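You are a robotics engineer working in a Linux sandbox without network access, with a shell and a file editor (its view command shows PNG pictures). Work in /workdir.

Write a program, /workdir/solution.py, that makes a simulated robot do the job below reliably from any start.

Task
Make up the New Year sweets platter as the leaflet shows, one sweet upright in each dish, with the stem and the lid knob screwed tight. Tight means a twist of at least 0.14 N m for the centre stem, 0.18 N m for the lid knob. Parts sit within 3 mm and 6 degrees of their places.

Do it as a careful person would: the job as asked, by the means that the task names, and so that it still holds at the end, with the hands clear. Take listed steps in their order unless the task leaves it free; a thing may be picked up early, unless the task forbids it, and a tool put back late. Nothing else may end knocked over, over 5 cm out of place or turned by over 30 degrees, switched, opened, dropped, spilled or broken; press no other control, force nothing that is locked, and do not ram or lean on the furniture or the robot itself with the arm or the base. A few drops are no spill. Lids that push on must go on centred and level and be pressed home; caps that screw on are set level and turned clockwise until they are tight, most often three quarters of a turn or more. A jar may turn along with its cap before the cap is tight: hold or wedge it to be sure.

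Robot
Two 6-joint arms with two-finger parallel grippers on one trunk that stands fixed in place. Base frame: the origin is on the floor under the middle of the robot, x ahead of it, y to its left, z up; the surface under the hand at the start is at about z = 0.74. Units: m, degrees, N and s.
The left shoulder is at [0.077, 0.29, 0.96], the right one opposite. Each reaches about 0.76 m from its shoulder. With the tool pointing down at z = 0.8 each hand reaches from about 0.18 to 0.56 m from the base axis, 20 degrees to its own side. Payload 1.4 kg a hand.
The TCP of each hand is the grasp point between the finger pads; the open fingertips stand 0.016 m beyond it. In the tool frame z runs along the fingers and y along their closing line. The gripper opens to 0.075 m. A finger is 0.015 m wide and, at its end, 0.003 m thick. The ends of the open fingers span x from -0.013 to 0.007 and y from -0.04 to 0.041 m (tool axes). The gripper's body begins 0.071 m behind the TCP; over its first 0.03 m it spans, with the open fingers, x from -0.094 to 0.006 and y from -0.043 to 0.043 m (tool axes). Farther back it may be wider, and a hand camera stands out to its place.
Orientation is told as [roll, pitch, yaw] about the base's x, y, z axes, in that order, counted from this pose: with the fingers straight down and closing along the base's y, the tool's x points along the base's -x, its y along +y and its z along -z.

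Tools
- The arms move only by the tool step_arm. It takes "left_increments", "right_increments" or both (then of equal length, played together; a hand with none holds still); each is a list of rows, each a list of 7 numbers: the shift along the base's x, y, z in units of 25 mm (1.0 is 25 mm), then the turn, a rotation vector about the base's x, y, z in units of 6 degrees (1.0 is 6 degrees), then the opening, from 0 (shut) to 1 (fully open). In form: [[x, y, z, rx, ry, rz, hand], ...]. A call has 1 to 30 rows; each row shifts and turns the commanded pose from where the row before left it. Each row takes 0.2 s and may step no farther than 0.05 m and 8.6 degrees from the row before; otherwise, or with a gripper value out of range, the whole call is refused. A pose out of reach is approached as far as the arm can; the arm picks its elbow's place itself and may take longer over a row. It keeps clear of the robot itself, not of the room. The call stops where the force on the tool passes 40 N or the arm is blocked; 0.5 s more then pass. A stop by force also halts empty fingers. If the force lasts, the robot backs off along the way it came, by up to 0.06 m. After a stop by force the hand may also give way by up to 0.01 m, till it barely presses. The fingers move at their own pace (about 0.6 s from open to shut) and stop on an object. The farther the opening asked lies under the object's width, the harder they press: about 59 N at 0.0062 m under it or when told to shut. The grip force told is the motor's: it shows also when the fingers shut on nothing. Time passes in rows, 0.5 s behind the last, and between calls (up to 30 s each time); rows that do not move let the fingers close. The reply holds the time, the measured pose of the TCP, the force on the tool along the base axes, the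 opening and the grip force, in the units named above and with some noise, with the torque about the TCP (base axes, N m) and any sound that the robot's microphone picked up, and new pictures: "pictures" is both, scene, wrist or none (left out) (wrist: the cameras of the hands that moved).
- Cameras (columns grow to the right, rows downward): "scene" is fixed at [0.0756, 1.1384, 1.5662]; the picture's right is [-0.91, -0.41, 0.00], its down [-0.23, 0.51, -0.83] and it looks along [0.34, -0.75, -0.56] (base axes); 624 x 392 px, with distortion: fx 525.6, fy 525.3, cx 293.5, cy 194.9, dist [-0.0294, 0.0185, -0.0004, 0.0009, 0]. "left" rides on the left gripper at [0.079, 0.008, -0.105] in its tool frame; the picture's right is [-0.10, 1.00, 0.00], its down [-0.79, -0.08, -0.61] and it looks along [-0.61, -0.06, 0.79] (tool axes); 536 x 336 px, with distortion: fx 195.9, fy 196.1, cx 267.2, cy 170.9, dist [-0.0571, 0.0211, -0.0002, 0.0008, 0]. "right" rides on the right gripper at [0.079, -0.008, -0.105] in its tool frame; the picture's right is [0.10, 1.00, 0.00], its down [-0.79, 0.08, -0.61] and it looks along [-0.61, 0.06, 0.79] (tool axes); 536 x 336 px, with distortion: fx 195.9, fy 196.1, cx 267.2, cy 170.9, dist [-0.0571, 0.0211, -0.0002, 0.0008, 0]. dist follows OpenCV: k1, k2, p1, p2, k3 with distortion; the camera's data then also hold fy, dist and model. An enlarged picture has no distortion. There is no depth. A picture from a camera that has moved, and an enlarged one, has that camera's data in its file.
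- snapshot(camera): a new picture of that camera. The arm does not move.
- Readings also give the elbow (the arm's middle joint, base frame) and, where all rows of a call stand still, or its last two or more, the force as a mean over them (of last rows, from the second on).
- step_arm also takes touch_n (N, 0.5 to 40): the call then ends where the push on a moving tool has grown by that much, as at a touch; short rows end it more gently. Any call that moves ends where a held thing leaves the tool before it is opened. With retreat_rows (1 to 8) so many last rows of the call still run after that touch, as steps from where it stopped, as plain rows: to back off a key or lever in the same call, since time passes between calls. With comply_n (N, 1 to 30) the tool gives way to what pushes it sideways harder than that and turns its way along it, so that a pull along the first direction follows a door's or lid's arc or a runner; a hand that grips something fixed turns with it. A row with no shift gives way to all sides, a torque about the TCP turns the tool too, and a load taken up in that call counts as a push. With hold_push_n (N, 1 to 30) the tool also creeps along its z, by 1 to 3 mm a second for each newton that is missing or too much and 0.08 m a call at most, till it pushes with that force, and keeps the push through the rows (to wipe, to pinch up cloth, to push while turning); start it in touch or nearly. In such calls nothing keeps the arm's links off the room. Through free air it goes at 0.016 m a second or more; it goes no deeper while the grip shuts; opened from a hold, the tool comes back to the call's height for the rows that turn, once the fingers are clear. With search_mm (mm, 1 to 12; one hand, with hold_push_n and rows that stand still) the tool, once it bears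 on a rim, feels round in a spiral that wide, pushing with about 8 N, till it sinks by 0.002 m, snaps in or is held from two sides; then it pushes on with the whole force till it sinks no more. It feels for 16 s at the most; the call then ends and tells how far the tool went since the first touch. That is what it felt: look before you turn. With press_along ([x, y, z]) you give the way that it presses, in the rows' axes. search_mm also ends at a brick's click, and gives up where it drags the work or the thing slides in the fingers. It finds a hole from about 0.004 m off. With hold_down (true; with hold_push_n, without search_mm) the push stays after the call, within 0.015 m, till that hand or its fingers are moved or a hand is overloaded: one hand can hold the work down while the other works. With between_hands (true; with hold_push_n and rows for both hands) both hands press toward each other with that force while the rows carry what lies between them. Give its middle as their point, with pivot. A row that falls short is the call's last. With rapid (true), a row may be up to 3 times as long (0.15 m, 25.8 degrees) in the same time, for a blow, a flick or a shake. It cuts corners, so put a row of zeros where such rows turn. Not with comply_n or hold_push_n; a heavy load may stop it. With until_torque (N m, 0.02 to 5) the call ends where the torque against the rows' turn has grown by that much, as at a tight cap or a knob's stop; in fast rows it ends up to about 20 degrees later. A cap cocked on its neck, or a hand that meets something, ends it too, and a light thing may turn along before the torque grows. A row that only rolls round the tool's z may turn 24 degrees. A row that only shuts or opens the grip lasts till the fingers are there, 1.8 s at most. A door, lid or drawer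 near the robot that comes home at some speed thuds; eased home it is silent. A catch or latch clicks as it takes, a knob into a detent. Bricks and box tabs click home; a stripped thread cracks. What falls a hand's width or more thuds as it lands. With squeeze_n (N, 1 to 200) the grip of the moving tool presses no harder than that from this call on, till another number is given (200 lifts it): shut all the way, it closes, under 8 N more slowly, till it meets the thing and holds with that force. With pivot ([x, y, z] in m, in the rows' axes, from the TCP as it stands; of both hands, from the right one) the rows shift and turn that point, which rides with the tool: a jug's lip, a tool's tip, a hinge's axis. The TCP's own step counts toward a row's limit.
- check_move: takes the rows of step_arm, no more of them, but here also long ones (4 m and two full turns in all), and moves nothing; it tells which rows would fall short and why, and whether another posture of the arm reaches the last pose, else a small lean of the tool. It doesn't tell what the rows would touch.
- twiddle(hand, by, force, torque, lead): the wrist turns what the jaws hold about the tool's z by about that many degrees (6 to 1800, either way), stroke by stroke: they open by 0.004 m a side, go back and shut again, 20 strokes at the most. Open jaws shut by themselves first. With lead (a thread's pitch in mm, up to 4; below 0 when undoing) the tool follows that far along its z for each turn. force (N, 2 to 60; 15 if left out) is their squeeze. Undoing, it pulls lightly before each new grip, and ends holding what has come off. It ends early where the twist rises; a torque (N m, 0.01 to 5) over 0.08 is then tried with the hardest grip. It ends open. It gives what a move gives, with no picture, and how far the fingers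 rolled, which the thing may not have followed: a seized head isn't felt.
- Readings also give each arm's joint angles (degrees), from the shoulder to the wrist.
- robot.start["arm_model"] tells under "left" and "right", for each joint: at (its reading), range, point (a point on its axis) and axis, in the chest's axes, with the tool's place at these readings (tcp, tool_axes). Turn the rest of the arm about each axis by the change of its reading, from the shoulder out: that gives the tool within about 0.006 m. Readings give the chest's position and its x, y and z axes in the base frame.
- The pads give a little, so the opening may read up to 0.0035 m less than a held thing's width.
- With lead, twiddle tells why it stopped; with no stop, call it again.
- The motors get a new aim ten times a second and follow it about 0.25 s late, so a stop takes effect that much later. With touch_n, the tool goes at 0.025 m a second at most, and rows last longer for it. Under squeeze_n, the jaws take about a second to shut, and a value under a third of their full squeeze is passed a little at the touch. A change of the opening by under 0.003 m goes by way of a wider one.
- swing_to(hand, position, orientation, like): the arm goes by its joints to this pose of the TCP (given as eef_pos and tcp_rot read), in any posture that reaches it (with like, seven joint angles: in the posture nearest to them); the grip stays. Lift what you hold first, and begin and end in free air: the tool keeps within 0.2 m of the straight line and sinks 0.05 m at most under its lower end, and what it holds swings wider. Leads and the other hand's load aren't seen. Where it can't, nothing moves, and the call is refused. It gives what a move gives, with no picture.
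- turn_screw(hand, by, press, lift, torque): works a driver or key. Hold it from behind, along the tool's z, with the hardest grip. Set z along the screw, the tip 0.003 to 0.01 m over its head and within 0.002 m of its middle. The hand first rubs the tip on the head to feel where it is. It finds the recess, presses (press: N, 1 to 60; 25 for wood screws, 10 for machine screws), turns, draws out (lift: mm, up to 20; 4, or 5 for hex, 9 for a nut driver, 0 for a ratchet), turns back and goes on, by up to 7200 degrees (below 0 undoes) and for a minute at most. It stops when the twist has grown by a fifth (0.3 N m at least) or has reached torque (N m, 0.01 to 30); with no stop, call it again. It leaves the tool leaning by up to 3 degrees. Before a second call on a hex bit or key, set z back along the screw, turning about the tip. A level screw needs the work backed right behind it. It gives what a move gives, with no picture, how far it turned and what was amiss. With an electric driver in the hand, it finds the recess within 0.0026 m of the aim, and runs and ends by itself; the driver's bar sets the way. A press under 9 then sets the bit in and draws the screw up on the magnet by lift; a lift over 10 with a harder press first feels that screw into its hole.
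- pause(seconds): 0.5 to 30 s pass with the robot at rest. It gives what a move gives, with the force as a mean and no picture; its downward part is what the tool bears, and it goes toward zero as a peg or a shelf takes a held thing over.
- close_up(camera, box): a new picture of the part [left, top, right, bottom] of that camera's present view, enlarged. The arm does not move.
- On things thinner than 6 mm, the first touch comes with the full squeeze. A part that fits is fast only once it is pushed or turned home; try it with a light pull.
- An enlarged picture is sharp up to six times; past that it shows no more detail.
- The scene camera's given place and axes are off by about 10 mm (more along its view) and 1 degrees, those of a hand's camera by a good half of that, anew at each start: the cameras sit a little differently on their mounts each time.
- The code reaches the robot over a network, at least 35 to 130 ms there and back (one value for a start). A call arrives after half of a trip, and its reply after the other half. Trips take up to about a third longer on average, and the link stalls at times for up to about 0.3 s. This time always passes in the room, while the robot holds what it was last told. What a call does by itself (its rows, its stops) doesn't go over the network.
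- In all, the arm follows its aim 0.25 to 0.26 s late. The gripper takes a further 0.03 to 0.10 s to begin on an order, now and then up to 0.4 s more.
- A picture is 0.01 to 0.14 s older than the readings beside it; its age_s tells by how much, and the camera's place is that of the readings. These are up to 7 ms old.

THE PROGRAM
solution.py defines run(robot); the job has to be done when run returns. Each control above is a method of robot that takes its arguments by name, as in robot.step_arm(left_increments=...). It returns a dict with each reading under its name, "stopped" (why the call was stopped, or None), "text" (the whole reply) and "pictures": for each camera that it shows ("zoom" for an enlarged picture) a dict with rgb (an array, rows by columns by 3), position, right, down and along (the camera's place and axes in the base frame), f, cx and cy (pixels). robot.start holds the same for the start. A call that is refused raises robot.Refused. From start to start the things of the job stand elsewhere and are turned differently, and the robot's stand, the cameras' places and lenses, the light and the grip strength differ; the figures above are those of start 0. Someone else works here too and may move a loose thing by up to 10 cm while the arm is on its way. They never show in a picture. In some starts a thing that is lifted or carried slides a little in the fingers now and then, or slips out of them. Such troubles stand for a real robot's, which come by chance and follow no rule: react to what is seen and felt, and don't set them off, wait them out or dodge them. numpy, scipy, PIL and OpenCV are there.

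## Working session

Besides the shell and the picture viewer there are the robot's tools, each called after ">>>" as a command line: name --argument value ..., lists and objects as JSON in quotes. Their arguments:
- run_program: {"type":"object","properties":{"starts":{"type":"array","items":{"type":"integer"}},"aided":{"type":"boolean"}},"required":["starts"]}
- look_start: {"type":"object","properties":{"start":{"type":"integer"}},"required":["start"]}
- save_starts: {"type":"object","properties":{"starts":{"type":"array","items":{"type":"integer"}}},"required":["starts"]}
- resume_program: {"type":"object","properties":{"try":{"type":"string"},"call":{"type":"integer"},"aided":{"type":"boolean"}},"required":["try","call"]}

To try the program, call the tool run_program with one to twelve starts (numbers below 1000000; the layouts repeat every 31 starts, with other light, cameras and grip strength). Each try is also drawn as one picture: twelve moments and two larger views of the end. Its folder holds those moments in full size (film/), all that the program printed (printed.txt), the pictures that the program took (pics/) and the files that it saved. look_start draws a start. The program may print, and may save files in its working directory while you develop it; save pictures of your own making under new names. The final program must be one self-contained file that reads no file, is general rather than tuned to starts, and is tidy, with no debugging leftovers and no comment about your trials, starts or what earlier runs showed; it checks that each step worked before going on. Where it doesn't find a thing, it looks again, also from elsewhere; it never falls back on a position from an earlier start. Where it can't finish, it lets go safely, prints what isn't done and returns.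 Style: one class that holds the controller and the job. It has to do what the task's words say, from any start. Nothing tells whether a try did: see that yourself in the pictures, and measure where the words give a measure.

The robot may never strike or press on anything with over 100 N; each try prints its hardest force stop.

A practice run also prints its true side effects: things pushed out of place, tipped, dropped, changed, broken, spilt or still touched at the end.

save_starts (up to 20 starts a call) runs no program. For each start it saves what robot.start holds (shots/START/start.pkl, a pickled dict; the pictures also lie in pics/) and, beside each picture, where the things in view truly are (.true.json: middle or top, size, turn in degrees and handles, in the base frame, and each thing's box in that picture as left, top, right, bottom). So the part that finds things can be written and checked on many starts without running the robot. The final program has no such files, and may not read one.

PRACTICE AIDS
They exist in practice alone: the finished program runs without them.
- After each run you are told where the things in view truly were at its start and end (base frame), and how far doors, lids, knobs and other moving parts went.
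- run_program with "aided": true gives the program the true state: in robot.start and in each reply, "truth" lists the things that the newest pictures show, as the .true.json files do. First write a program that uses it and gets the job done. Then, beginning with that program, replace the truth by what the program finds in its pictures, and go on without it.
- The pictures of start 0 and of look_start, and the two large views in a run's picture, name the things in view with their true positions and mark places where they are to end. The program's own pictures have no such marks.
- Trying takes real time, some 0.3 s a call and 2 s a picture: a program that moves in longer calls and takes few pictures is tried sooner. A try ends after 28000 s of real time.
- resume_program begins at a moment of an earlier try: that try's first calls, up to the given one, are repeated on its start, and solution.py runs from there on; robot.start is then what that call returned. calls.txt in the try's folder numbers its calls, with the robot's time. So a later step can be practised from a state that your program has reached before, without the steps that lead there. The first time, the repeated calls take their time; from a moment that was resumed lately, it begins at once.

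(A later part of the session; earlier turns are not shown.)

```bash
cd /workdir; sed -n 481,980p src/e_job.py | head -c 29500
```

```text
    def leads(self, view, thing):
        """The places where a picture or its last pose suggest this thing's middle, the likeliest first."""
        kind = thing.kind
        fits = candidates(view, kind, self.room)
        for place, lean in product(places_of(view, kind, self.room) if kind in SMALL else (), LEANS.get(kind, ())):
            guesses = [lying(kind, place + 0.018 * UP, yaw * DEG, lean * DEG) for yaw in range(0, 360, 20)]
            fits.append(fit(view, alone(kind), search(view, alone(kind), guesses, 0.012)[0], [0.005] * 3 + [0.2] * 3))
        found = [(f.match, apply(f.T, middle_of(kind))) for f in fits if f.shown > 0.4 and f.match > 0.55]
        if thing.T is not None:
            last = apply(thing.T, middle_of(kind))
            found = [(0.6, last), *((match - 1.5 * np.linalg.norm(place - last), place) for match, place in found)]
        return [place for _, place in sorted(found, key=lambda item: -item[0]) if self.vacant(place, kind, 0.028)]

    def vacant(self, place, kind, berth):
        """Whether a place is this far from the middle of each known thing of about the size of this kind."""
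        return all(np.linalg.norm(apply(t.T, middle_of(t.kind)) - place) > berth
                   for t in self.resting(self.platter) if (t.kind in SMALL) == (kind in SMALL))

    def examine(self, thing, place):
        """Looks at a place from several sides, to learn whether the thing is there, and how it stands or lies."""
        kind, views = thing.kind, []
        for arm, T in [*self.lookouts_round(pose(place))][:3]:
            self.look_from(arm, T)
            views.append(self.look(arm, place + (KINDS[kind].radius + 0.03) * np.vstack([np.eye(3), -np.eye(3)])))
        for view in views:
            self.set_camera(view)
        if views:
            T, match = attitude(views, [self.cover(view, thing) for view in views], kind, place)
            bare = heights(height_map(self.resting(), 0), apply(T, body_points(kind))).max() < TABLE + 0.001
            rest = settled(kind, T, bare)
            if (match > (0.65 if kind in DISHES else 0.5) and abs(rest[2, 3] - T[2, 3]) < 0.02
                    and self.vacant(apply(T, middle_of(kind)), kind, 0.018)):
                thing.T, thing.lost = rest, False

    def lose(self, thing, why):
        thing.lost = True
        raise RuntimeError(f"the {KINDS[thing.kind].name} {why}")

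    # ------------------------------------------------------------ planning

    def strain(self, arm, T, hand, ground, rise=HOVER):
        """How awkward it is to come down to this tool pose; inf if it is out of reach, or if the hand would meet
        the ground, the trunk or the parked other hand."""
        room, elbow = np.inf, np.inf
        if apart(T, pose(arm_base(arm.side))) > 0.8:
            return np.inf
        for P in (T, raised(T, rise)):
            q = rough_readings(arm.side, P, arm.errors)
            room, elbow = min(room, joint_room(q)), min(elbow, q[2])
            if room < 5 * DEG:
                return np.inf
        if clearance(ground, apply(T, hand)) < 0.001:
            return np.inf
        x, y, z = apply(forward(arm.side, q), hand).T
        if x.min() < TRUNK_FRONT or ((x < 0.43) & (SIDES[arm.side] * y < -0.21) & (z > TABLE + 0.14)).any():
            return np.inf
        return max(0, 55 - elbow / DEG) / 25 + max(0, 15 - room / DEG) / 10

    def stances(self, kind, T, ground, leaving, among=None):
        """For each arm and grasp that can take a thing at T (or leave it there): the strain, and T turned to suit."""
        folds, found = 1 if kind == "platter" else KINDS[kind].folds, {}
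        turned = np.array([T @ pose(R=rz(2 * np.pi * k / folds)) for k in range(folds)])
        rise = 0.085 if kind == "lid" and leaving else HOVER
        if among is None:
            fallen = kind in SMALL and lean_of(T) > 12 * DEG
            among = product(self.arms, [k for k, grasp in enumerate(GRASPS[kind]) if grasp.tumbling == fallen])
        for side, number in among:
            grasp, ways = GRASPS[kind][number], []
            tools = turned @ grasp.tool
            for k in np.flatnonzero((np.abs(tools[:, 2, 1]) < 0.55) & (tools[:, 2, 2] < -0.55)):
                roll = abs(wrapped(heading(tools[k, :3, :3] @ DOWN) - bearing(side, T)))
                strain = self.strain(self.arms[side], tools[k], grasp.hands[leaving], ground, rise)
                strain += 0.5 * abs(roll - 65 * DEG) if leaving and folds == 24 else 0.1 * roll
                ways.append((strain + 2 * abs(tools[k, 2, 1]), k))
            strain, k = min(ways, default=(np.inf, 0))
            if strain < np.inf:
                found[side, number] = strain + grasp.drawback / 2, turned[k]
        return found

    def joined(self, thing, takes, leaves, seat=None):
        """The easiest move that takes a thing in one of these ways and leaves it in one of those, if there is any."""
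        moves = [SimpleNamespace(strain=takes[key][0] + leaves[key][0] + thing.tried.count(key), key=key,
                                 arm=self.arms[key[0]], grasp=GRASPS[thing.kind][key[1]], thing=thing, seat=seat,
                                 source=takes[key][1], goal=leaves[key][1])
                 for key in takes if key in leaves]
        return min(moves, key=lambda move: move.strain, default=None)

    def free_spots(self, thing, near, ground):
        """Well-spread places for a thing where the table is known to be and to be bare, the nearest first."""
        radius, spots = KINDS[thing.kind].radius, []
        bare = cv2.distanceTransform(np.uint8(ground < TABLE + 0.001), cv2.DIST_L2, 5) * CELL
        grid = np.mgrid[0.24:0.62:0.015, -0.5:0.55:0.015].reshape(2, -1).T
        for xy in grid[np.argsort(np.linalg.norm(grid - near, axis=1))]:
            if (heights(bare, xy) > radius + 0.015 and cv2.pointPolygonTest(self.table, tuple(xy), True) > 0.6 * radius
                    and all(np.linalg.norm(xy - other) > 0.05 for other in spots)):
                spots.append(xy)
        return spots[:14]

    def next_move(self, things):
        """The next move of one of these things: onto a seat or, where no grasp does that, to a spot on the way.
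        The hand stays steep at the seat if it can, since its camera judges distances badly at a slant."""
        kind = things[0].kind
        astray = [t for t in things if apart(t.T, self.platter.T) < PLATTER_RADIUS + KINDS[kind].radius / 2][:1]
        things, ground = astray or things, self.ground(0.002, *astray)
        takes = [self.stances(kind, t.T, self.ground(0.003, t), False)
                 or self.stances(kind, t.T, self.ground(0, t), False, None if astray else ()) for t in things]
        free = [seat for seat in self.seats if seat.kind == kind and not seat.thing]
        ways = [self.stances(kind, self.platter.T @ seat.T, ground, True) for seat in free]
        for tilt in (25 * DEG, 90 * DEG):
            leaves = [{key: way[key] for key in way if GRASPS[kind][key[1]].tilt < tilt} for way in ways]
            direct = [[m for m in (self.joined(t, take, leave, seat) for t, take in zip(things, takes)) if m]
                      for seat, leave in zip(free, leaves)]
            moves = min(filter(None, direct), key=len, default=None) or self.first_legs(things, takes, leaves)
            if moves:
                return min(moves, key=lambda move: move.strain)

    def first_legs(self, things, takes, leaves):
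        """Moves to spots on the table from which a second move goes on to a seat, with the strain of both."""
        kind, moves = things[0].kind, []
        turns = {1: range(0, 360, 20), 2: range(0, 180, 30)}.get(KINDS[kind].folds, [0])
        for thing, take in zip(things, takes):
            ground = self.ground(0.005, thing)
            spots = self.free_spots(thing, self.platter.T[:2, 3] - [0.08, 0], ground) if take and any(leaves) else []
            for spot in (standing(xy, yaw * DEG) for xy, yaw in product(spots, turns)):
                there = self.joined(thing, take, self.stances(kind, spot, ground, True, take))
                onward = [self.joined(thing, self.stances(kind, spot, ground, False, leave), leave)
                          for leave in (leaves if there else ())]
                if any(onward):
                    there.strain += min(move.strain for move in onward if move)
                    moves.append(there)
        return moves

    # ------------------------------------------------------------ handling

    def approach(self, arm, thing, stance):
        """Comes over a tool pose, given in the thing's frame, and looks at the thing from there."""
        before = thing.T
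        self.travel(arm, self.tool(arm, self.over(arm, before @ stance, PAD, HOVER)))
        self.look_after(self.look(arm), thing)
        if np.abs(step_between(before, thing.T) / np.repeat([0.012, 12 * DEG], 3)).max() > 1:
            raise RuntimeError(f"the {KINDS[thing.kind].name} has been moved")

    def pick(self, move):
        arm, thing, grasp = move.arm, move.thing, move.grasp
        arm.opening, arm.move, thing.T = grasp.openings[0], move, move.source
        self.approach(arm, thing, grasp.tool)
        stance = thing.T @ grasp.tool
        self.align(arm, stance, PAD, HOVER)
        self.descend(arm, stance, thing)
        self.grip(arm, 0, grasp.squeeze)
        if not -0.0028 < arm.width - grasp.width < 0.0035:
            self.lose(thing, "is not between the fingers")
        off = apply(inverse(stance), self.tool(arm)[:3, 3]) * [1, 0, 1]
        arm.thing, arm.held = thing, inverse(stance @ pose(off)) @ thing.T
        arm.taken = arm.held

    def look_after(self, view, thing):
        """Updates a thing's pose from a picture that ought to show it."""
        seen = self.refresh(view)
        if thing.T[2, 3] != TABLE:
            kind = thing.kind
            rise, lean = (0.0005, 0.02) if kind in SWEETS else (0.001, 0.04) if kind in SMALL else (0.004, 0.1)
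            spread = [0.004, 0.004, rise, lean, lean, yaw_spread(kind, thing.T)]
            fitted = self.measure(view, thing, thing.T, spread, 0.012)
            if fitted:
                thing.T, seen = fitted.T, {thing.number}
        if thing.number not in seen:
            self.lose(thing, "is not where it was")

    def check_hold(self, arm):
        """Measures how the thing sits in the fingers, which leave it free only in their own plane."""
        thing, dish = arm.thing, arm.thing.kind in DISHES
        if not -0.0028 < arm.width - arm.move.grasp.width < 0.0035:
            raise RuntimeError(f"the {KINDS[thing.kind].name} has slipped in the fingers")
        view = self.look(arm, apply(self.tool(arm) @ arm.held, 1.15 * body_points(thing.kind)))
        T, leeway = view.tool @ arm.taken, 0.003 if thing.kind in SMALL else 0.005
        spread = [leeway] * 3 + [10 * leeway] * 2 + [yaw_spread(thing.kind) / 3]
        fitted = self.measure(view, thing, view.tool @ arm.held, spread, 0.008)
        if fitted:
            axes = turning_about(view.tool[:3, 3], T[:3, 3]) @ np.kron(np.eye(2), view.tool[:3, :3])
            miss = step_between(T, fitted.T)
            doubt = doubt_of(view, thing.kind, fitted, 0.02 if dish else 0.03 if thing.kind == "ingot" else 0.007)
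            for slid in (1, 2, 4):
                give = [0.002 * slid, 0.0006 if dish else 0.0004, 0.002 * slid, 0.03, 0.04 * slid, 0.03]
                prior = axes @ np.diag(np.square(give)) @ axes.T
                if miss @ np.linalg.solve(prior + doubt, miss) < 10:
                    break
            arm.held = inverse(view.tool) @ moved(T, prior @ np.linalg.solve(prior + doubt, miss))

    def put(self, arm, goal, seat=None):
        """Takes the held thing over its goal, looks at both, and lowers it."""
        thing, kind, place = arm.thing, KINDS[arm.thing.kind], inverse(self.platter.T) @ goal
        height, socket = max((seat.entry if seat else 0) + 0.018, 0.034), kind.socket * UP
        self.travel(arm, self.tool(arm, self.over(arm, goal @ inverse(arm.held), apply(arm.held, socket), height)))
        arm.misjudged = None
        for aside in ASIDES[:None if thing.kind in TWISTS else 8]:
            for _ in range(3):
                if seat:
                    self.look_after(self.look(arm), self.platter)
                    goal = self.platter.T @ place
                self.check_hold(arm)
                if not self.align(arm, goal @ inverse(arm.held), apply(arm.held, socket), height) or not seat:
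                    break
            point, home = apply(arm.held, socket), apply(goal, socket)
            if self.lower(arm, point, home, seat, rz(bearing(arm.side, goal)) @ aside * kind.leeway):
                self.release(arm, goal)
                return
            self.plunge(arm, point, home + height * UP)
        raise RuntimeError(f"the {kind.name} doesn't go in")

    def lower(self, arm, point, home, seat, aside):
        """Takes a point of the held thing home, through its seat's mouth if there is one. Tells whether it went."""
        if not seat or seat.kind in SWEETS:
            end = self.plunge(arm, point, home - 0.002 * UP)
            if seat and np.linalg.norm((end - home)[:2]) > 0.001:
                self.land(arm, point, np.r_[home[:2], end[2]], 0.0012)
            return True
        mouth = home + seat.entry * UP + aside
        if seat.kind in DISHES:
            return self.land(arm, point, mouth, 0.006) > 0.003 and self.land(arm, point, home, 0.0025) > -0.004
        point = point if arm.misjudged is None else point + arm.misjudged
        sank = self.land(arm, point, mouth, 0.008)
        if sank > 0.003:
            return self.plunge(arm, point, home + (seat.rest - 0.004) * UP)[2] < mouth[2] - 0.0045
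        if arm.misjudged is None:
            # A touch before its time shows that the thing lies farther along the camera's ray than it seemed.
            ray, up = point - arm.mount[:3, 3], self.tool(arm)[2, :3]
            arm.misjudged = (0.6 * ray / (ray @ up) + 0.4 * up) * np.clip(sank - 0.0012, -0.005, 0.002)
        return False

    def release(self, arm, T):
        """Leaves the held thing, which is at about T, and lifts the hand off it."""
        thing = arm.thing
        self.grip(arm, arm.move.grasp.openings[1])
        thing.T, arm.thing = T, None
        self.lift(arm, HOVER)

    def carry(self, move):
        arm, thing, seat = move.arm, move.thing, move.seat
        place = inverse(self.platter.T) @ move.goal
        thing.tried.append(move.key)
        self.pick(move)
        self.lift(arm, 0.025)
        self.put(arm, self.platter.T @ place if seat else move.goal, seat)
        if seat:
            self.check_seat(arm, thing, seat, place)

    def check_seat(self, arm, thing, seat, place):
        """Looks whether a thing sits in its place. A seat's walls or stud guide a thing more finely than the
        camera can tell; a sweet has no such guide, and is judged less finely each time that it is set anew."""
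        thing.T = raised(self.platter.T @ place, seat.rest)
        self.look_after(self.look(arm), thing)
        miss = step_between(raised(self.platter.T @ place, seat.rest), thing.T)
        within, turn = (0.0021 + 0.0003 * thing.misfits, 5 + thing.misfits) if thing.kind in SWEETS else (0.0045, 4)
        if np.linalg.norm(miss[:2]) > within or miss[2] > 0.004 or np.linalg.norm(miss[3:]) > turn * DEG:
            thing.misfits += 1
            raise RuntimeError(f"the {KINDS[thing.kind].name} doesn't sit in its place")
        play = np.array([1, 1, 0, 0, 0, 20]) * (0 if seat.rest else KINDS[thing.kind].leeway)
        thing.seated = inverse(self.platter.T) @ moved(self.platter.T @ place, np.clip(miss, -play, play))
        seat.thing, thing.done = thing, True

    def set_upright(self, thing):
        """Tips a fallen thing toward upright, or first lays it where there is room for that."""
        kind, ground = thing.kind, self.ground(0.006, thing)
        spots = self.free_spots(thing, thing.T[:2, 3], ground)

        def moves(take, lean, spots):
            goals = (laid(kind, lying(kind, [*xy, TABLE], yaw * DEG, lean * DEG))
                     for xy, yaw in product(spots, range(0, 360, 30)))
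            found = filter(None, (self.joined(thing, take, self.stances(kind, T, ground, True, take)) for T in goals))
            return sorted(found, key=lambda move: move.strain + 4 * apart(move.source, move.goal))

        take = (self.stances(kind, thing.T, self.ground(0.003, thing), False)
                or self.stances(kind, thing.T, self.ground(0, thing), False))
        for lean in (0, 15, LEANS[kind][0], 105):
            for move in moves(take, lean, spots)[:40]:
                if lean < lean_of(thing.T) / DEG - 40 or lean < 20 or moves(
                        self.stances(kind, move.goal, ground, False), max(15, lean - 100), [move.goal[:2, 3]]):
                    self.carry(move)
                    thing.lost = True
                    return
        if not self.make_way([thing]):
            raise LookupError(f"no grasp sets the fallen {KINDS[kind].name} upright")

    def hook(self, thing):
        """Draws a dish that lies out of reach nearer, with the shut fingers inside it."""
        ground, hand, ways = self.ground(0.002), hand_points(0), []
        tilts, rolls = range(20, 56, 5), (0, 70, -70, 90, -90, 105, -105)
        for arm, tilt, roll, back, aside in product(self.arms.values(), tilts, rolls,
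                                                    (0, 0.008, 0.016), (0, 0.012, -0.012)):
            yaw = bearing(arm.side, thing.T)
            tip = pose(thing.T[:3, 3] + rz(yaw) @ [-back, aside, 0.013], tool_axes(yaw, tilt * DEG) @ rz(roll * DEG))
            strain = self.strain(arm, tip @ pose([0, 0, -0.016]), hand[hand[:, 2] < -0.035], ground)
            ways.append((strain + tilt / 30 + 30 * (back + abs(aside)), arm, tip @ pose([0, 0, -0.016])))
        strain, arm, stance = min(ways, key=lambda way: way[0])
        if strain == np.inf or thing.kind not in DISHES:
            raise LookupError(f"no grasp takes the {KINDS[thing.kind].name} to its place")
        others, here = np.vstack([apply(t.T, body_points(t.kind)) for t in self.resting(thing)]), thing.T[:2, 3]
        pulls = {turn: -0.085 * rz(bearing(arm.side, thing.T) + turn * DEG)[:, 0] for turn in range(-50, 51, 10)}
        gaps = {turn: distance_to_track(others, here, here + 0.7 * pull[:2]).min() for turn, pull in pulls.items()}
        pull = pulls[max(pulls, key=lambda turn: min(0.06, gaps[turn]) - abs(turn) / 5000)]
        arm.opening, stance = 0, inverse(thing.T) @ stance
        self.approach(arm, thing, stance)
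        self.glide(arm, thing.T @ stance, 0.007)
        self.glide(arm, pose(pull) @ thing.T @ stance, 0.007)
        self.glide(arm, pose(HOVER * UP - 0.2 * pull) @ self.tool(arm), 0.008)
        thing.T, thing.lost = pose(0.7 * pull) @ thing.T, True

    def draw_platter(self):
        """One step toward having the platter where both hands work well on it. Tells whether it is there."""
        platter, start, ways = self.platter, self.platter.T[:2, 3], []
        bodies = [(t, apply(t.T, body_points(t.kind))) for t in self.resting(platter)]
        for xy in np.mgrid[0.38:0.62:0.01, -0.1:0.2:0.01].reshape(2, -1).T:
            if cv2.pointPolygonTest(self.table, tuple(xy), True) > 0.085:
                blocking = [t for t, points in bodies if distance_to_track(points, start, xy).min()
                            < min(PLATTER_RADIUS + 0.012, distance_to_track(points, start, start).min() - 0.002)]
                if all(t.kind in SMALL for t in blocking):
                    ways.append((np.linalg.norm((xy - PLATTER_HANDY) * [1, 0.6]) + 0.008 * len(blocking), xy, blocking))
        cost, xy, blocking = min(ways, key=lambda way: way[0], default=(np.inf, start, []))
        if np.linalg.norm((start - PLATTER_HANDY) * [1, 0.6]) < cost + 0.025:
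            return True
        if blocking:
            track = height_map([SimpleNamespace(kind="lid", T=standing(at)) for at in np.linspace(start, xy, 4)], 0.012)
            move = next(filter(None, (self.way_aside(thing, track) for thing in blocking)), None)
            if not move:
                return True
            self.carry(move)
        else:
            self.drag(standing(xy, heading(platter.T)))
        return False

    def make_way(self, things):
        """Sets aside a loose thing that alone keeps the hands from one of these. Tells whether there was one."""
        for thing, other in product(things, self.resting(self.platter)):
            if other is not thing and not other.done and apart(thing.T, other.T) < KINDS[other.kind].radius + 0.12:
                before, after = (self.stances(thing.kind, thing.T, self.ground(0.003, thing, gone), False)
                                 for gone in (None, other))
                here = SimpleNamespace(kind="lid", T=standing(thing.T[:2, 3]))
                move = after and not before and self.way_aside(other, height_map([here], 0.002))
                if move:
                    self.carry(move)
                    return True
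        return False

    def way_aside(self, thing, barred):
        """The easiest move of a thing to a free spot outside the barred ground, if there is any."""
        ground = np.maximum(self.ground(0.005, thing), barred)
        take = self.stances(thing.kind, thing.T, self.ground(0.003, thing), False)
        moves = [self.joined(thing, take, self.stances(thing.kind, standing(xy), ground, True, take))
                 for xy in self.free_spots(thing, thing.T[:2, 3], ground)]
        return min(filter(None, moves), key=lambda move: move.strain + 4 * apart(move.source, move.goal), default=None)

    def drag(self, goal):
        """Slides the platter by the part of its rim that goes ahead."""
        platter, ground = self.platter, self.ground(0.002, self.platter)
        takes, ahead = self.stances("platter", platter.T, ground, False), unit(goal[:3, 3] - platter.T[:3, 3])
        leaves = self.stances("platter", goal, ground, True, takes)
        leaves = {key: (strain - 30 * (goal[:3, :3] @ GRASPS["platter"][key[1]].tool[:3, 3]) @ ahead, T)
                  for key, (strain, T) in leaves.items()}
        move = self.joined(platter, takes, leaves)
        if not move:
            raise LookupError("the platter's rim is out of reach")
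        self.pick(move)
        self.glide(move.arm, goal @ inverse(move.arm.held), 0.006)
        self.release(move.arm, goal)
        self.regain_platter(self.look(move.arm))

    # ------------------------------------------------------------ screwing

    def screw_down(self, thing):
        """Turns the stem or the knob clockwise, stroke by stroke, until it is tight."""
        grasp, ground = SCREW_GRASPS[thing.kind], self.ground(0.002, thing)

        def stance(angle):
            axis = apply(self.platter.T, thing.seated[:3, 3])
            return pose(axis, rz(bearing(arm.side, self.platter.T) + angle)) @ grasp.tool

        strains = {}
        for arm in self.arms.values():
            strains[arm.side] = max(self.strain(arm, stance(a), grasp.hands[0], ground) for a in (-STROKE, 0, STROKE))
        arm = self.arms[min(strains, key=strains.get)]
        if strains[arm.side] == np.inf:
            raise LookupError(f"the {KINDS[thing.kind].name} is out of reach")
        arm.opening = grasp.openings[0]
        self.travel(arm, self.tool(arm, self.over(arm, stance(0), PAD, HOVER)))
        self.look_after(self.look(arm), self.platter)
        self.align(arm, stance(0), PAD, HOVER)
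        self.descend(arm, stance(0), self.platter)
        back, on = np.linspace(-STROKE, STROKE, 11)[1:], np.linspace(STROKE, -STROKE, 17)[1:]
        for _ in range(24):
            self.ease(arm)
            now = heading(self.tool(arm) @ inverse(stance(0)))
            self.follow(arm, self.wrist_path(arm, [stance(a) for a in back[back > min(now, 0.9 * STROKE)]]))
            self.trim(arm, TCP, stance(STROKE)[:3, 3], 0.0028, 1, [3, 4])
            self.trim(arm, TCP, stance(STROKE)[:3, 3], 0.0013, 3, [4])
            self.trim(arm, TCP, stance(STROKE)[:3, 3], 0.0013, 4, [3])
            self.clasp(arm, thing, grasp.squeeze)
            aims = self.leading(arm, self.wrist_path(arm, [stance(a) for a in on]))
            stiff = self.send(arm, aims + pushing(arm.side, arm.q, -3 * UP), True, until_torque=0.13)
            if stiff and self.tighten(arm, thing, stance):
                break
            self.grip(arm, grasp.openings[1])
        else:
            raise RuntimeError(f"the {KINDS[thing.kind].name} doesn't get tight")
        self.grip(arm, grasp.openings[0])
        self.lift(arm, HOVER)
        self.look_after(self.look(arm), thing)
        thing.tight = True

    def clasp(self, arm, thing, squeeze):
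        self.grip(arm, 0, squeeze)
        if not -0.003 < arm.width - SCREW_GRASPS[thing.kind].width < 0.002:
            raise RuntimeError(f"the fingers missed the {KINDS[thing.kind].name}")

    def tighten(self, arm, thing, stance):
        """Turns on in steps with a hard grip, pressing so that the platter stays. Tells whether it got tight."""
        self.clasp(arm, thing, 50)
        now, turn = heading(self.tool(arm) @ inverse(stance(0))), 0
        path = self.wrist_path(arm, [stance(now - a * DEG) for a in np.arange(0, 36, 0.5)])
        path += pushing(arm.side, arm.q, -8 * UP)
        while turn < len(path):
            self.send(arm, [path[turn]] * 2)
            if turn and arm.twist > TWISTS[thing.kind]:
                return True
            turn += int(np.clip(16 * (TWISTS[thing.kind] - arm.twist), 0, 5)) + 1
        return False

    # ------------------------------------------------------------ the whole

    def advance(self, kind):
        """One step toward having all things of this kind in their places. Tells whether they are."""
        things = [t for t in self.things if t.kind == kind]
        waiting = [t for t in things if not t.done]
        if waiting:
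            move = self.next_move(waiting)
            if move:
                self.carry(move)
            elif not self.make_way(waiting):
                self.hook(min(waiting, key=lambda t: t.T[0, 3]))
        elif kind in TWISTS and not things[0].tight:
            self.screw_down(things[0])
        else:
            return True

    def recover(self):
        """Gets the hands empty and clear after a mishap. What they still hold goes back where it came from."""
        for arm in self.arms.values():
            thing = arm.thing
            if thing and thing is not self.platter and arm.width > 0.5 * arm.move.grasp.width:
                self.put(arm, arm.move.source)
            elif not arm.parked:
                self.grip(arm, min(0.075, max(arm.opening, arm.width + 0.012)))
                if thing:
                    place = (self.tool(arm) @ arm.held)[:3, 3]
                    level = heights(height_map(self.resting(), 0.005), place)
                    thing.T, thing.lost, arm.thing = pose([*place[:2], level]), True, None
                self.lift(arm, np.clip(TABLE + 0.14 - self.tool(arm)[2, 3], 0, HOVER))

    def persist(self, step, *arguments):
        """Repeats a step until it tells that it is through, mending mishaps on the way."""
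        mishaps, shaken = 0, False
        for _ in range(40):
            try:
                if shaken:
                    self.recover()
                shaken = False
                if self.table is not None:
                    self.find_lost()
                fallen = [t for t in self.resting() if t.kind in SMALL and lean_of(t.T) > 12 * DEG]
                if fallen:
                    self.set_upright(fallen[0])
                elif step(*arguments):
                    return
            except RuntimeError as mishap:
                print(f"Trying again: {mishap}.")
                mishaps, shaken = mishaps + 1, True
                if mishaps > 10:
                    break
        raise LookupError("too many tries failed")

    def work(self):
        try:
            self.persist(self.survey)
            self.persist(self.draw_platter)
            for kind in ORDER:
                self.persist(self.advance, kind)
        except (LookupError, self.robot.Refused) as reason:
            print(f"Giving up: {reason}.")
        try:
            self.recover()
            for arm in self.arms.values():
                self.park(arm)
        except (RuntimeError, self.robot.Refused) as reason:
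            print(f"The hands are not parked: {reason}.")
        undone = [KINDS[t.kind].name for t in self.things[1:] if not t.done or (t.kind in TWISTS and not t.tight)]
        print("Not done: " + ", ".join(undone) + "." if undone else "The platter is made up.")


def run(robot):
    Job(robot).work()
```

```bash
cd /workdir; cat dev/spy.py; cat dev/report.py; cat tmp/t.sh; cat dev/quick.py; cat dev/load.py
```

```text
# ================================================================ DEV HOOKS
import pickle, sys, time, traceback, functools
np.set_printoptions(linewidth=200, suppress=True, precision=4)
KIND={'round platter':('platter',90),'cream petal dish':('cream',90),'green petal dish':('green',90),'jelly cup':('jelly',0),'chocolate ingot':('ingot',0),'platter lid':('lid',0),'centre stem':('stem',0),'lid knob':('knob',0)}
class Spy:
    def __init__(s,robot):
        s.robot=robot;s.start=robot.start;s.Refused=robot.Refused;s.log=[];s.last=robot.start;s.truth=robot.start.get('truth',[]);s.n=0
    def __getattr__(s,name):
        def call(**k):
            s.n+=1
            r=getattr(s.robot,name)(**k)
            s.log.append((name,k,{a:({c:{d:e for d,e in p.items() if d!='rgb'} for c,p in b.items()} if a=='pictures' else b) for a,b in r.items()}))
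            if 'left_eef_pos' in r: s.last=r
            if r.get('truth') and r.get('pictures'): s.truth=r['truth']
            if r.get('stopped'): say('   !! stop:',r['stopped'][:150])
            for l in r.get('text','').split('\n'):
                if 'heard' in l or 'out of reach' in l: say('   !!',l[:200])
            return r
        return call
DEV=SimpleNamespace(spy=None,out=sys.stdout,depth=0,job=None)
def say(*a): print(f'{DEV.spy.n:4d} {DEV.spy.last["time"]:6.1f}',' '*DEV.depth,*a,file=DEV.out,flush=True)
def truth_of(kind,T):
    c=[t for t in DEV.spy.truth if KIND.get(t['name'],(0,))[0]==kind]
    if not c or T is None: return 'no truth'
    t=min(c,key=lambda t:np.hypot(*(np.array(t['centre'][:2])-T[:2,3])))
    mid=apply(T,[0,0,dict(stem=.034,lid=.025,jelly=.016,ingot=.0155).get(kind,.013)]);f=KINDS[kind].folds
    return 'err mm %s z %.1f yaw %.1f tilt est %.1f true %s'%(((mid[:2]-t['centre'][:2])*1e3).round(1),(T[2,3]-t['foot_top_z'][0])*1e3,0 if f==24 else wrapped(heading(T)/DEG-t['yaw']-KIND[t['name']][1],360/f),lean_of(T)/DEG,t['tilt'])
def fT(T): return 'None' if T is None else '[%.1f %.1f %.1f y%.0f]'%(T[0,3]*1e3,T[1,3]*1e3,(T[2,3]-TABLE)*1e3,heading(T)/DEG)
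def hook_(name,before=None,after=None):
    f=getattr(Job,name)
    @functools.wraps(f)
    def g(self,*a,**k):
        if before: say(name,before(self,*a,**k))
        DEV.depth+=1
        try: r=f(self,*a,**k)
        finally: DEV.depth-=1
        if after: say(name,'->',after(self,r,*a,**k))
        return r
    setattr(Job,name,g)
def ft(arm): r=DEV.spy.last;return 'F %s M %s w %.4f'%(r[arm.side+'_ft_force'],r[arm.side+'_ft_torque'],arm.width)
def fmove(m): return f'{m.arm.side} {m.thing.kind}#{m.thing.number} {fT(m.source)} to {fT(m.goal)} {"seat" if m.seat else "spot"} strain {m.strain:.2f} tilt {m.grasp.tilt/DEG:.0f} lean {lean_of(m.source)/DEG:.0f}>{lean_of(m.goal)/DEG:.0f} at {(m.grasp.tool[:2,3]*1e3).round()}'
def all_things(j):
    DEV.spy.truth=getattr(DEV,'all',DEV.spy.start.get('truth',[]))
    return ''.join(f'\n      {t.kind}#{t.number} {"LOST" if t.lost else fT(t.T)} {truth_of(t.kind,t.T)}' for t in j.things)+''.join(f'\n      {a.side} {(a.errors[:6]/DEG).round(1)} {(a.errors[6:9]*1e3).round(1)} {(a.errors[9:12]/DEG).round(2)} {(a.errors[12:15]*1e3).round(1)} {(a.errors[15:]/DEG).round(2)}' for a in j.arms.values())
hook_('make_out',after=lambda j,r,v:all_things(j))
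hook_('check_fingers',after=lambda j,r,a:f'{a.side} {(a.errors[6:9]*1e3).round(1)} {(a.errors[9:12]/DEG).round(2)}')
hook_('carry',before=lambda j,m:fmove(m))
hook_('drag',before=lambda j,g:fT(j.platter.T)+' to '+fT(g),after=lambda j,r,g:fT(j.platter.T)+truth_of('platter',j.platter.T))
hook_('hook',before=lambda j,t:fT(t.T))
hook_('recover',before=lambda j:'')
hook_('screw_down',before=lambda j,t:t.kind)
hook_('pick',after=lambda j,r,m:ft(m.arm))
hook_('measure',after=None)
hook_('leads',after=lambda j,r,v,t:f'{t.kind} {[(p*1e3).round().tolist() for p in r]}')
hook_('examine',after=lambda j,r,t,p:f'{t.kind} lost={t.lost} {fT(t.T)} {truth_of(t.kind,t.T)}')
hook_('set_upright',before=lambda j,t:f'{t.kind} lean {lean_of(t.T)/DEG:.0f}')
_att=attitude
def attitude(*a):
    T,m=_att(*a);say('attitude',a[2],'views',len(a[0]),'match %.2f'%m,fT(T),truth_of(a[2],T));return T,m
hook_('look_after',after=lambda j,r,v,t:f'{t.kind} {fT(t.T)} {truth_of(t.kind,t.T)}')
_ch=Job.check_hold
def ch_(j,a):
    h=a.held;_ch(j,a);T=j.tool(a);say('check_hold',f'change {(step_between(T@h,T@a.held)/np.repeat([1e-3,DEG],3)).round(1)} {truth_of(a.thing.kind,T@a.held)}')
Job.check_hold=ch_
_trim=Job.trim
def trim_(j,arm,point,goal,within,joint,others=PLUNGERS):
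    def m(): return np.linalg.norm((apply(j.tool(arm,j.solved(arm,arm.q,point,goal,others) if others else None),point)-goal))*1e3
    n=DEV.spy.n;b=m();_trim(j,arm,point,goal,within,joint,others)
    if DEV.spy.n>n: say('trim',joint,'%.1f -> %.1f'%(b,m()),DEV.spy.n-n,'calls')
Job.trim=trim_
def rel(a,p,g): return (rz(-bearing(a.side,pose(g)))@(p-g)*1e3).round(1)
hook_('plunge',after=lambda j,r,a,p,g:f'miss {rel(a,r,g)} at z {(r[2]-TABLE)*1e3:.1f} '+ft(a))
_land=Job.land
def land_(j,arm,point,goal,depth):
    fo=j.follow;rec=[]
    def f2(a,path):
        q=j.solved(a,a.q,point,goal,[1]);rec.append(rel(a,apply(j.tool(a,q),point),goal));return fo(a,path)
    j.follow=f2;DEV.depth+=1
    try: r=_land(j,arm,point,goal,depth)
    finally: del j.follow;DEV.depth-=1
    say('land','aimed',rec[-1],'sank %.1f of %.1f'%(r*1e3,depth*1e3),'end',rel(arm,apply(j.tool(arm),point),goal),'q6 %.0f'%(arm.q[5]/DEG),ft(arm));return r
Job.land=land_
hook_('descend',after=lambda j,r,a,T,t:f'miss {rel(a,apply(j.tool(a),PAD),apply(T,PAD))}')
hook_('check_seat',after=lambda j,r,a,t,s,p:f'{t.kind} {((t.seated[:3,3]-p[:3,3])*1e3).round(1)}')
hook_('tighten',after=lambda j,r,a,*x:f'{bool(r)} q6 {a.q[5]/DEG:.1f} '+ft(a))
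hook_('clasp',after=lambda j,r,a,*x:f'q6 {a.q[5]/DEG:.1f} z {(j.tool(a)[2,3]-TABLE)*1e3:.1f} '+ft(a))
class Cap(BaseException): pass
DEV.mishaps=0;DEV.states={};DEV.max_mishaps=9;DEV.max_time=3200
_rec=Job.recover
def rec_(j):
    DEV.mishaps+=1
    if DEV.mishaps>DEV.max_mishaps: raise Cap()
    _rec(j)
Job.recover=rec_
def checkpoint(name):
    f=getattr(Job,name)
    def g(j,*a):
        if DEV.spy.last['time']>DEV.max_time: raise Cap()
        S={k:v for k,v in vars(j).items() if k not in('robot','room')};S['room_z']=zlib.compress(j.room.tobytes())
        DEV.states[DEV.spy.n]=(name,a,pickle.dumps(S));say('==',name,*a);return f(j,*a)
    setattr(Job,name,g)
import zlib,base64
checkpoint('advance');checkpoint('draw_platter')
def restored(state):
    name,a,S=state;S=pickle.loads(S);j=Job.__new__(Job);j.room=np.frombuffer(zlib.decompress(S.pop('room_z')),np.float32).reshape(MAP_SIZE).copy();vars(j).update(S);j.robot=DEV.spy
    for arm in j.arms.values():
        for m in [arm.move] if arm.move else []: m.grasp=min(GRASPS[m.thing.kind],key=lambda g:np.abs(g.tool-m.grasp.tool).sum())
    j.survey=lambda:True
    if name=='advance': j.draw_platter=lambda:True
    return j
ZOK=dict(cream=.758,green=.758,jelly=.766,ingot=.765,stem=.786,lid=.782,knob=.821)
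def verdict(truth):
    T={}
    for t in truth:
        if t['name'] in KIND: T.setdefault(KIND[t['name']][0],[]).append(t)
    if 'platter' not in T: return 'no platter'
    p=T['platter'][0];P=standing(p['centre'][:2],wrapped((p['yaw']+90)*DEG,2*np.pi/3));out=[];bad=0
    for s in seats():
        G=P@s.T;t=min(T.get(s.kind,[dict(centre=[9,9,9],yaw=0,tilt=0)]),key=lambda t:np.hypot(*(t['centre'][:2]-G[:2,3])))
        d=np.hypot(*(t['centre'][:2]-G[:2,3]))*1e3;z=(t['centre'][2]-ZOK[s.kind])*1e3;f=KINDS[s.kind].folds
        y=0 if f==24 else wrapped(t['yaw']+KIND[t['name']][1]-heading(G)/DEG,360/f) if 'name' in t else 0
        b=d>3 or abs(z)>1.5 or abs(y)>6 or t['tilt']>3;bad+=b;out.append(f'{s.kind[:2]} {d:.1f}'+(f' BAD z{z:.0f} y{y:.0f} t{t["tilt"]}' if b else ''))
    return f'VERDICT {bad} bad: '+', '.join(out)
def run(robot):
    DEV.spy=Spy(robot);DEV.out=open('out.txt','w');t0=time.process_time()
    globals()['print']=lambda *a,**k:(__import__('builtins').print(*a,**k),'file' in k or say('PRINT',*a))
    try:
        DEV.job=restored(pickle.loads(zlib.decompress(base64.b64decode(STATE)))) if 'STATE' in globals() else Job(DEV.spy)
        (globals().get('experiment') or Job.work)(DEV.job)
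    except Cap: print('CAPPED')
    except BaseException:
        traceback.print_exc(file=DEV.out);raise
    finally:
        if 'truth' in robot.start: say(verdict(DEV.spy.snapshot(camera='scene')['truth']))
        say('end; cpu',round(time.process_time()-t0))
        pickle.dump(dict(start={k:v for k,v in robot.start.items()},log=DEV.spy.log,states=DEV.states),open('log.pkl','wb'));DEV.out.close()
"""report.py NNN: mishaps, stops and verdict of each try; tmp/v.png overlays first and last film frames (leaflet check)."""
import sys,glob,re,cv2,numpy as np
ims=[]
for d in sorted(glob.glob(f'/workdir/runs/{sys.argv[1]}_start*'),key=lambda d:int(d.split('start')[-1])):
    try: L=open(d+'/out.txt').read().split('\n')
    except OSError: L=open(d+'/printed.txt').read().split('\n');L=['0 0 PRINT '+l for l in L if l]
    print('==',d.split('/')[-1],'carries',sum(' carry ' in l for l in L),L[-2] if len(L)>1 else '')
    for l in L:
        if re.search('PRINT|VERDICT|!!|Error',l) and 'torque grew' not in l: print('  ',re.sub(' +',' ',l).replace('PRINT ','').replace('Trying again: ','').replace('; the commanded pose is now the measured one','')[:230])
    F=sorted(glob.glob(d+'/film/*.png'));a,b=cv2.imread(F[0]),cv2.imread(F[-1]);im=cv2.resize(cv2.addWeighted(a,.4,b,.6,0)[20:330,80:480],None,fx=.9,fy=.9);cv2.putText(im,d.split('start')[-1],(5,20),0,.7,(0,255,255),2);ims.append(im)
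ims+=[ims[0]*0]*(-len(ims)%4);cv2.imwrite('/workdir/tmp/v.png',np.vstack([np.hstack(ims[k:k+4]) for k in range(0,len(ims),4)]))
awk -v a=$2 -v b=$3 '$1>=a && $1<=b' /workdir/runs/$1/out.txt | grep -v "trim\|descend\|recover\|leads -> [a-z]* \[\]\|${5:-plunge}" | sed 's/  */ /g; s/err mm //; s/the commanded pose is now the measured one//' | cut -c1-${4:-165}
"""quick(run): job state and views of a run without replaying it: state at the next checkpoint for the arms, at the last one for things."""
import sys;sys.path.insert(0,'/workdir/dev')
from load import *
from replay import picture
import zlib,functools
NAME={'round platter':'platter','cream petal dish':'cream','green petal dish':'green','jelly cup':'jelly','chocolate ingot':'ingot','platter lid':'lid','centre stem':'stem','lid knob':'knob'}
H=dict(platter=.012,cream=.012,green=.012,jelly=.016,ingot=.0155,lid=.0255,stem=.034,knob=.013)
@functools.lru_cache(2)
def logof(run): return pickle.load(open(f'/workdir/runs/{run}/log.pkl','rb'))
def job_at(run,n):
    D=logof(run);k=max(k for k in D['states'] if k<=n);S=pickle.loads(D['states'][k][2]);j=Job.__new__(Job)
    j.room=np.frombuffer(zlib.decompress(S.pop('room_z')),np.float32).reshape(MAP_SIZE).copy();vars(j).update(S)
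    for nm,_,r in D['log'][k:n]:
        if 'left_eef_pos' in r: j.note(r)
    return j
def view_at(run,n):
    j=job_at(run,n);nm,k,r=logof(run)['log'][n-1];cam,p=next(iter(r['pictures'].items()));im=picture(run,n,cam)
    v=j.view_of(j.arms[k['camera']],dict(p,rgb=im));v.rgb=im;v.truth=r.get('truth');v.n=n;return v
def offset(run,n):
    """believed minus true, from the platter"""
    j=job_at(run,n)
    for nm,_,r in logof(run)['log'][n::-1]:
        for t in r.get('truth') or [] if r.get('pictures') else []:
            if t['name']=='round platter': return np.r_[j.platter.T[:2,3]-t['centre'][:2],0]
def draw(w,items,scale=1):
    im=cv2.resize(w.rgb[...,::-1],None,fx=scale,fy=scale,interpolation=cv2.INTER_CUBIC)
    for parts,T,col in items:
        for u,v in edges_in(w,parts,T)[1]: cv2.circle(im,(int((u+.5)*scale),int((v+.5)*scale)),max(1,im.shape[1]//300),col,-1)
    return im
def tile(ims,cols,size):
    out=[]
    for i in ims:
        s=min(size[0]/i.shape[1],size[1]/i.shape[0]);i=cv2.resize(i,None,fx=s,fy=s,interpolation=cv2.INTER_AREA);c=np.zeros((size[1],size[0],3),np.uint8);c[:i.shape[0],:i.shape[1]]=i[:size[1],:size[0]];out.append(c)
    out+=[np.zeros_like(out[0])]*(-len(out)%cols)
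    cv2.imwrite('/workdir/tmp/v.png',np.vstack([np.hstack(out[k:k+cols]) for k in range(0,len(out),cols)]))
import os,sys,glob,json,pickle,time
sys.path.insert(0,'/workdir/dev')
for f in sorted(glob.glob('/workdir/src/[a-e]_*.py')):
    exec(compile(open(f).read(),f,'exec'),globals())
np.set_printoptions(linewidth=200,suppress=True,precision=4)
```

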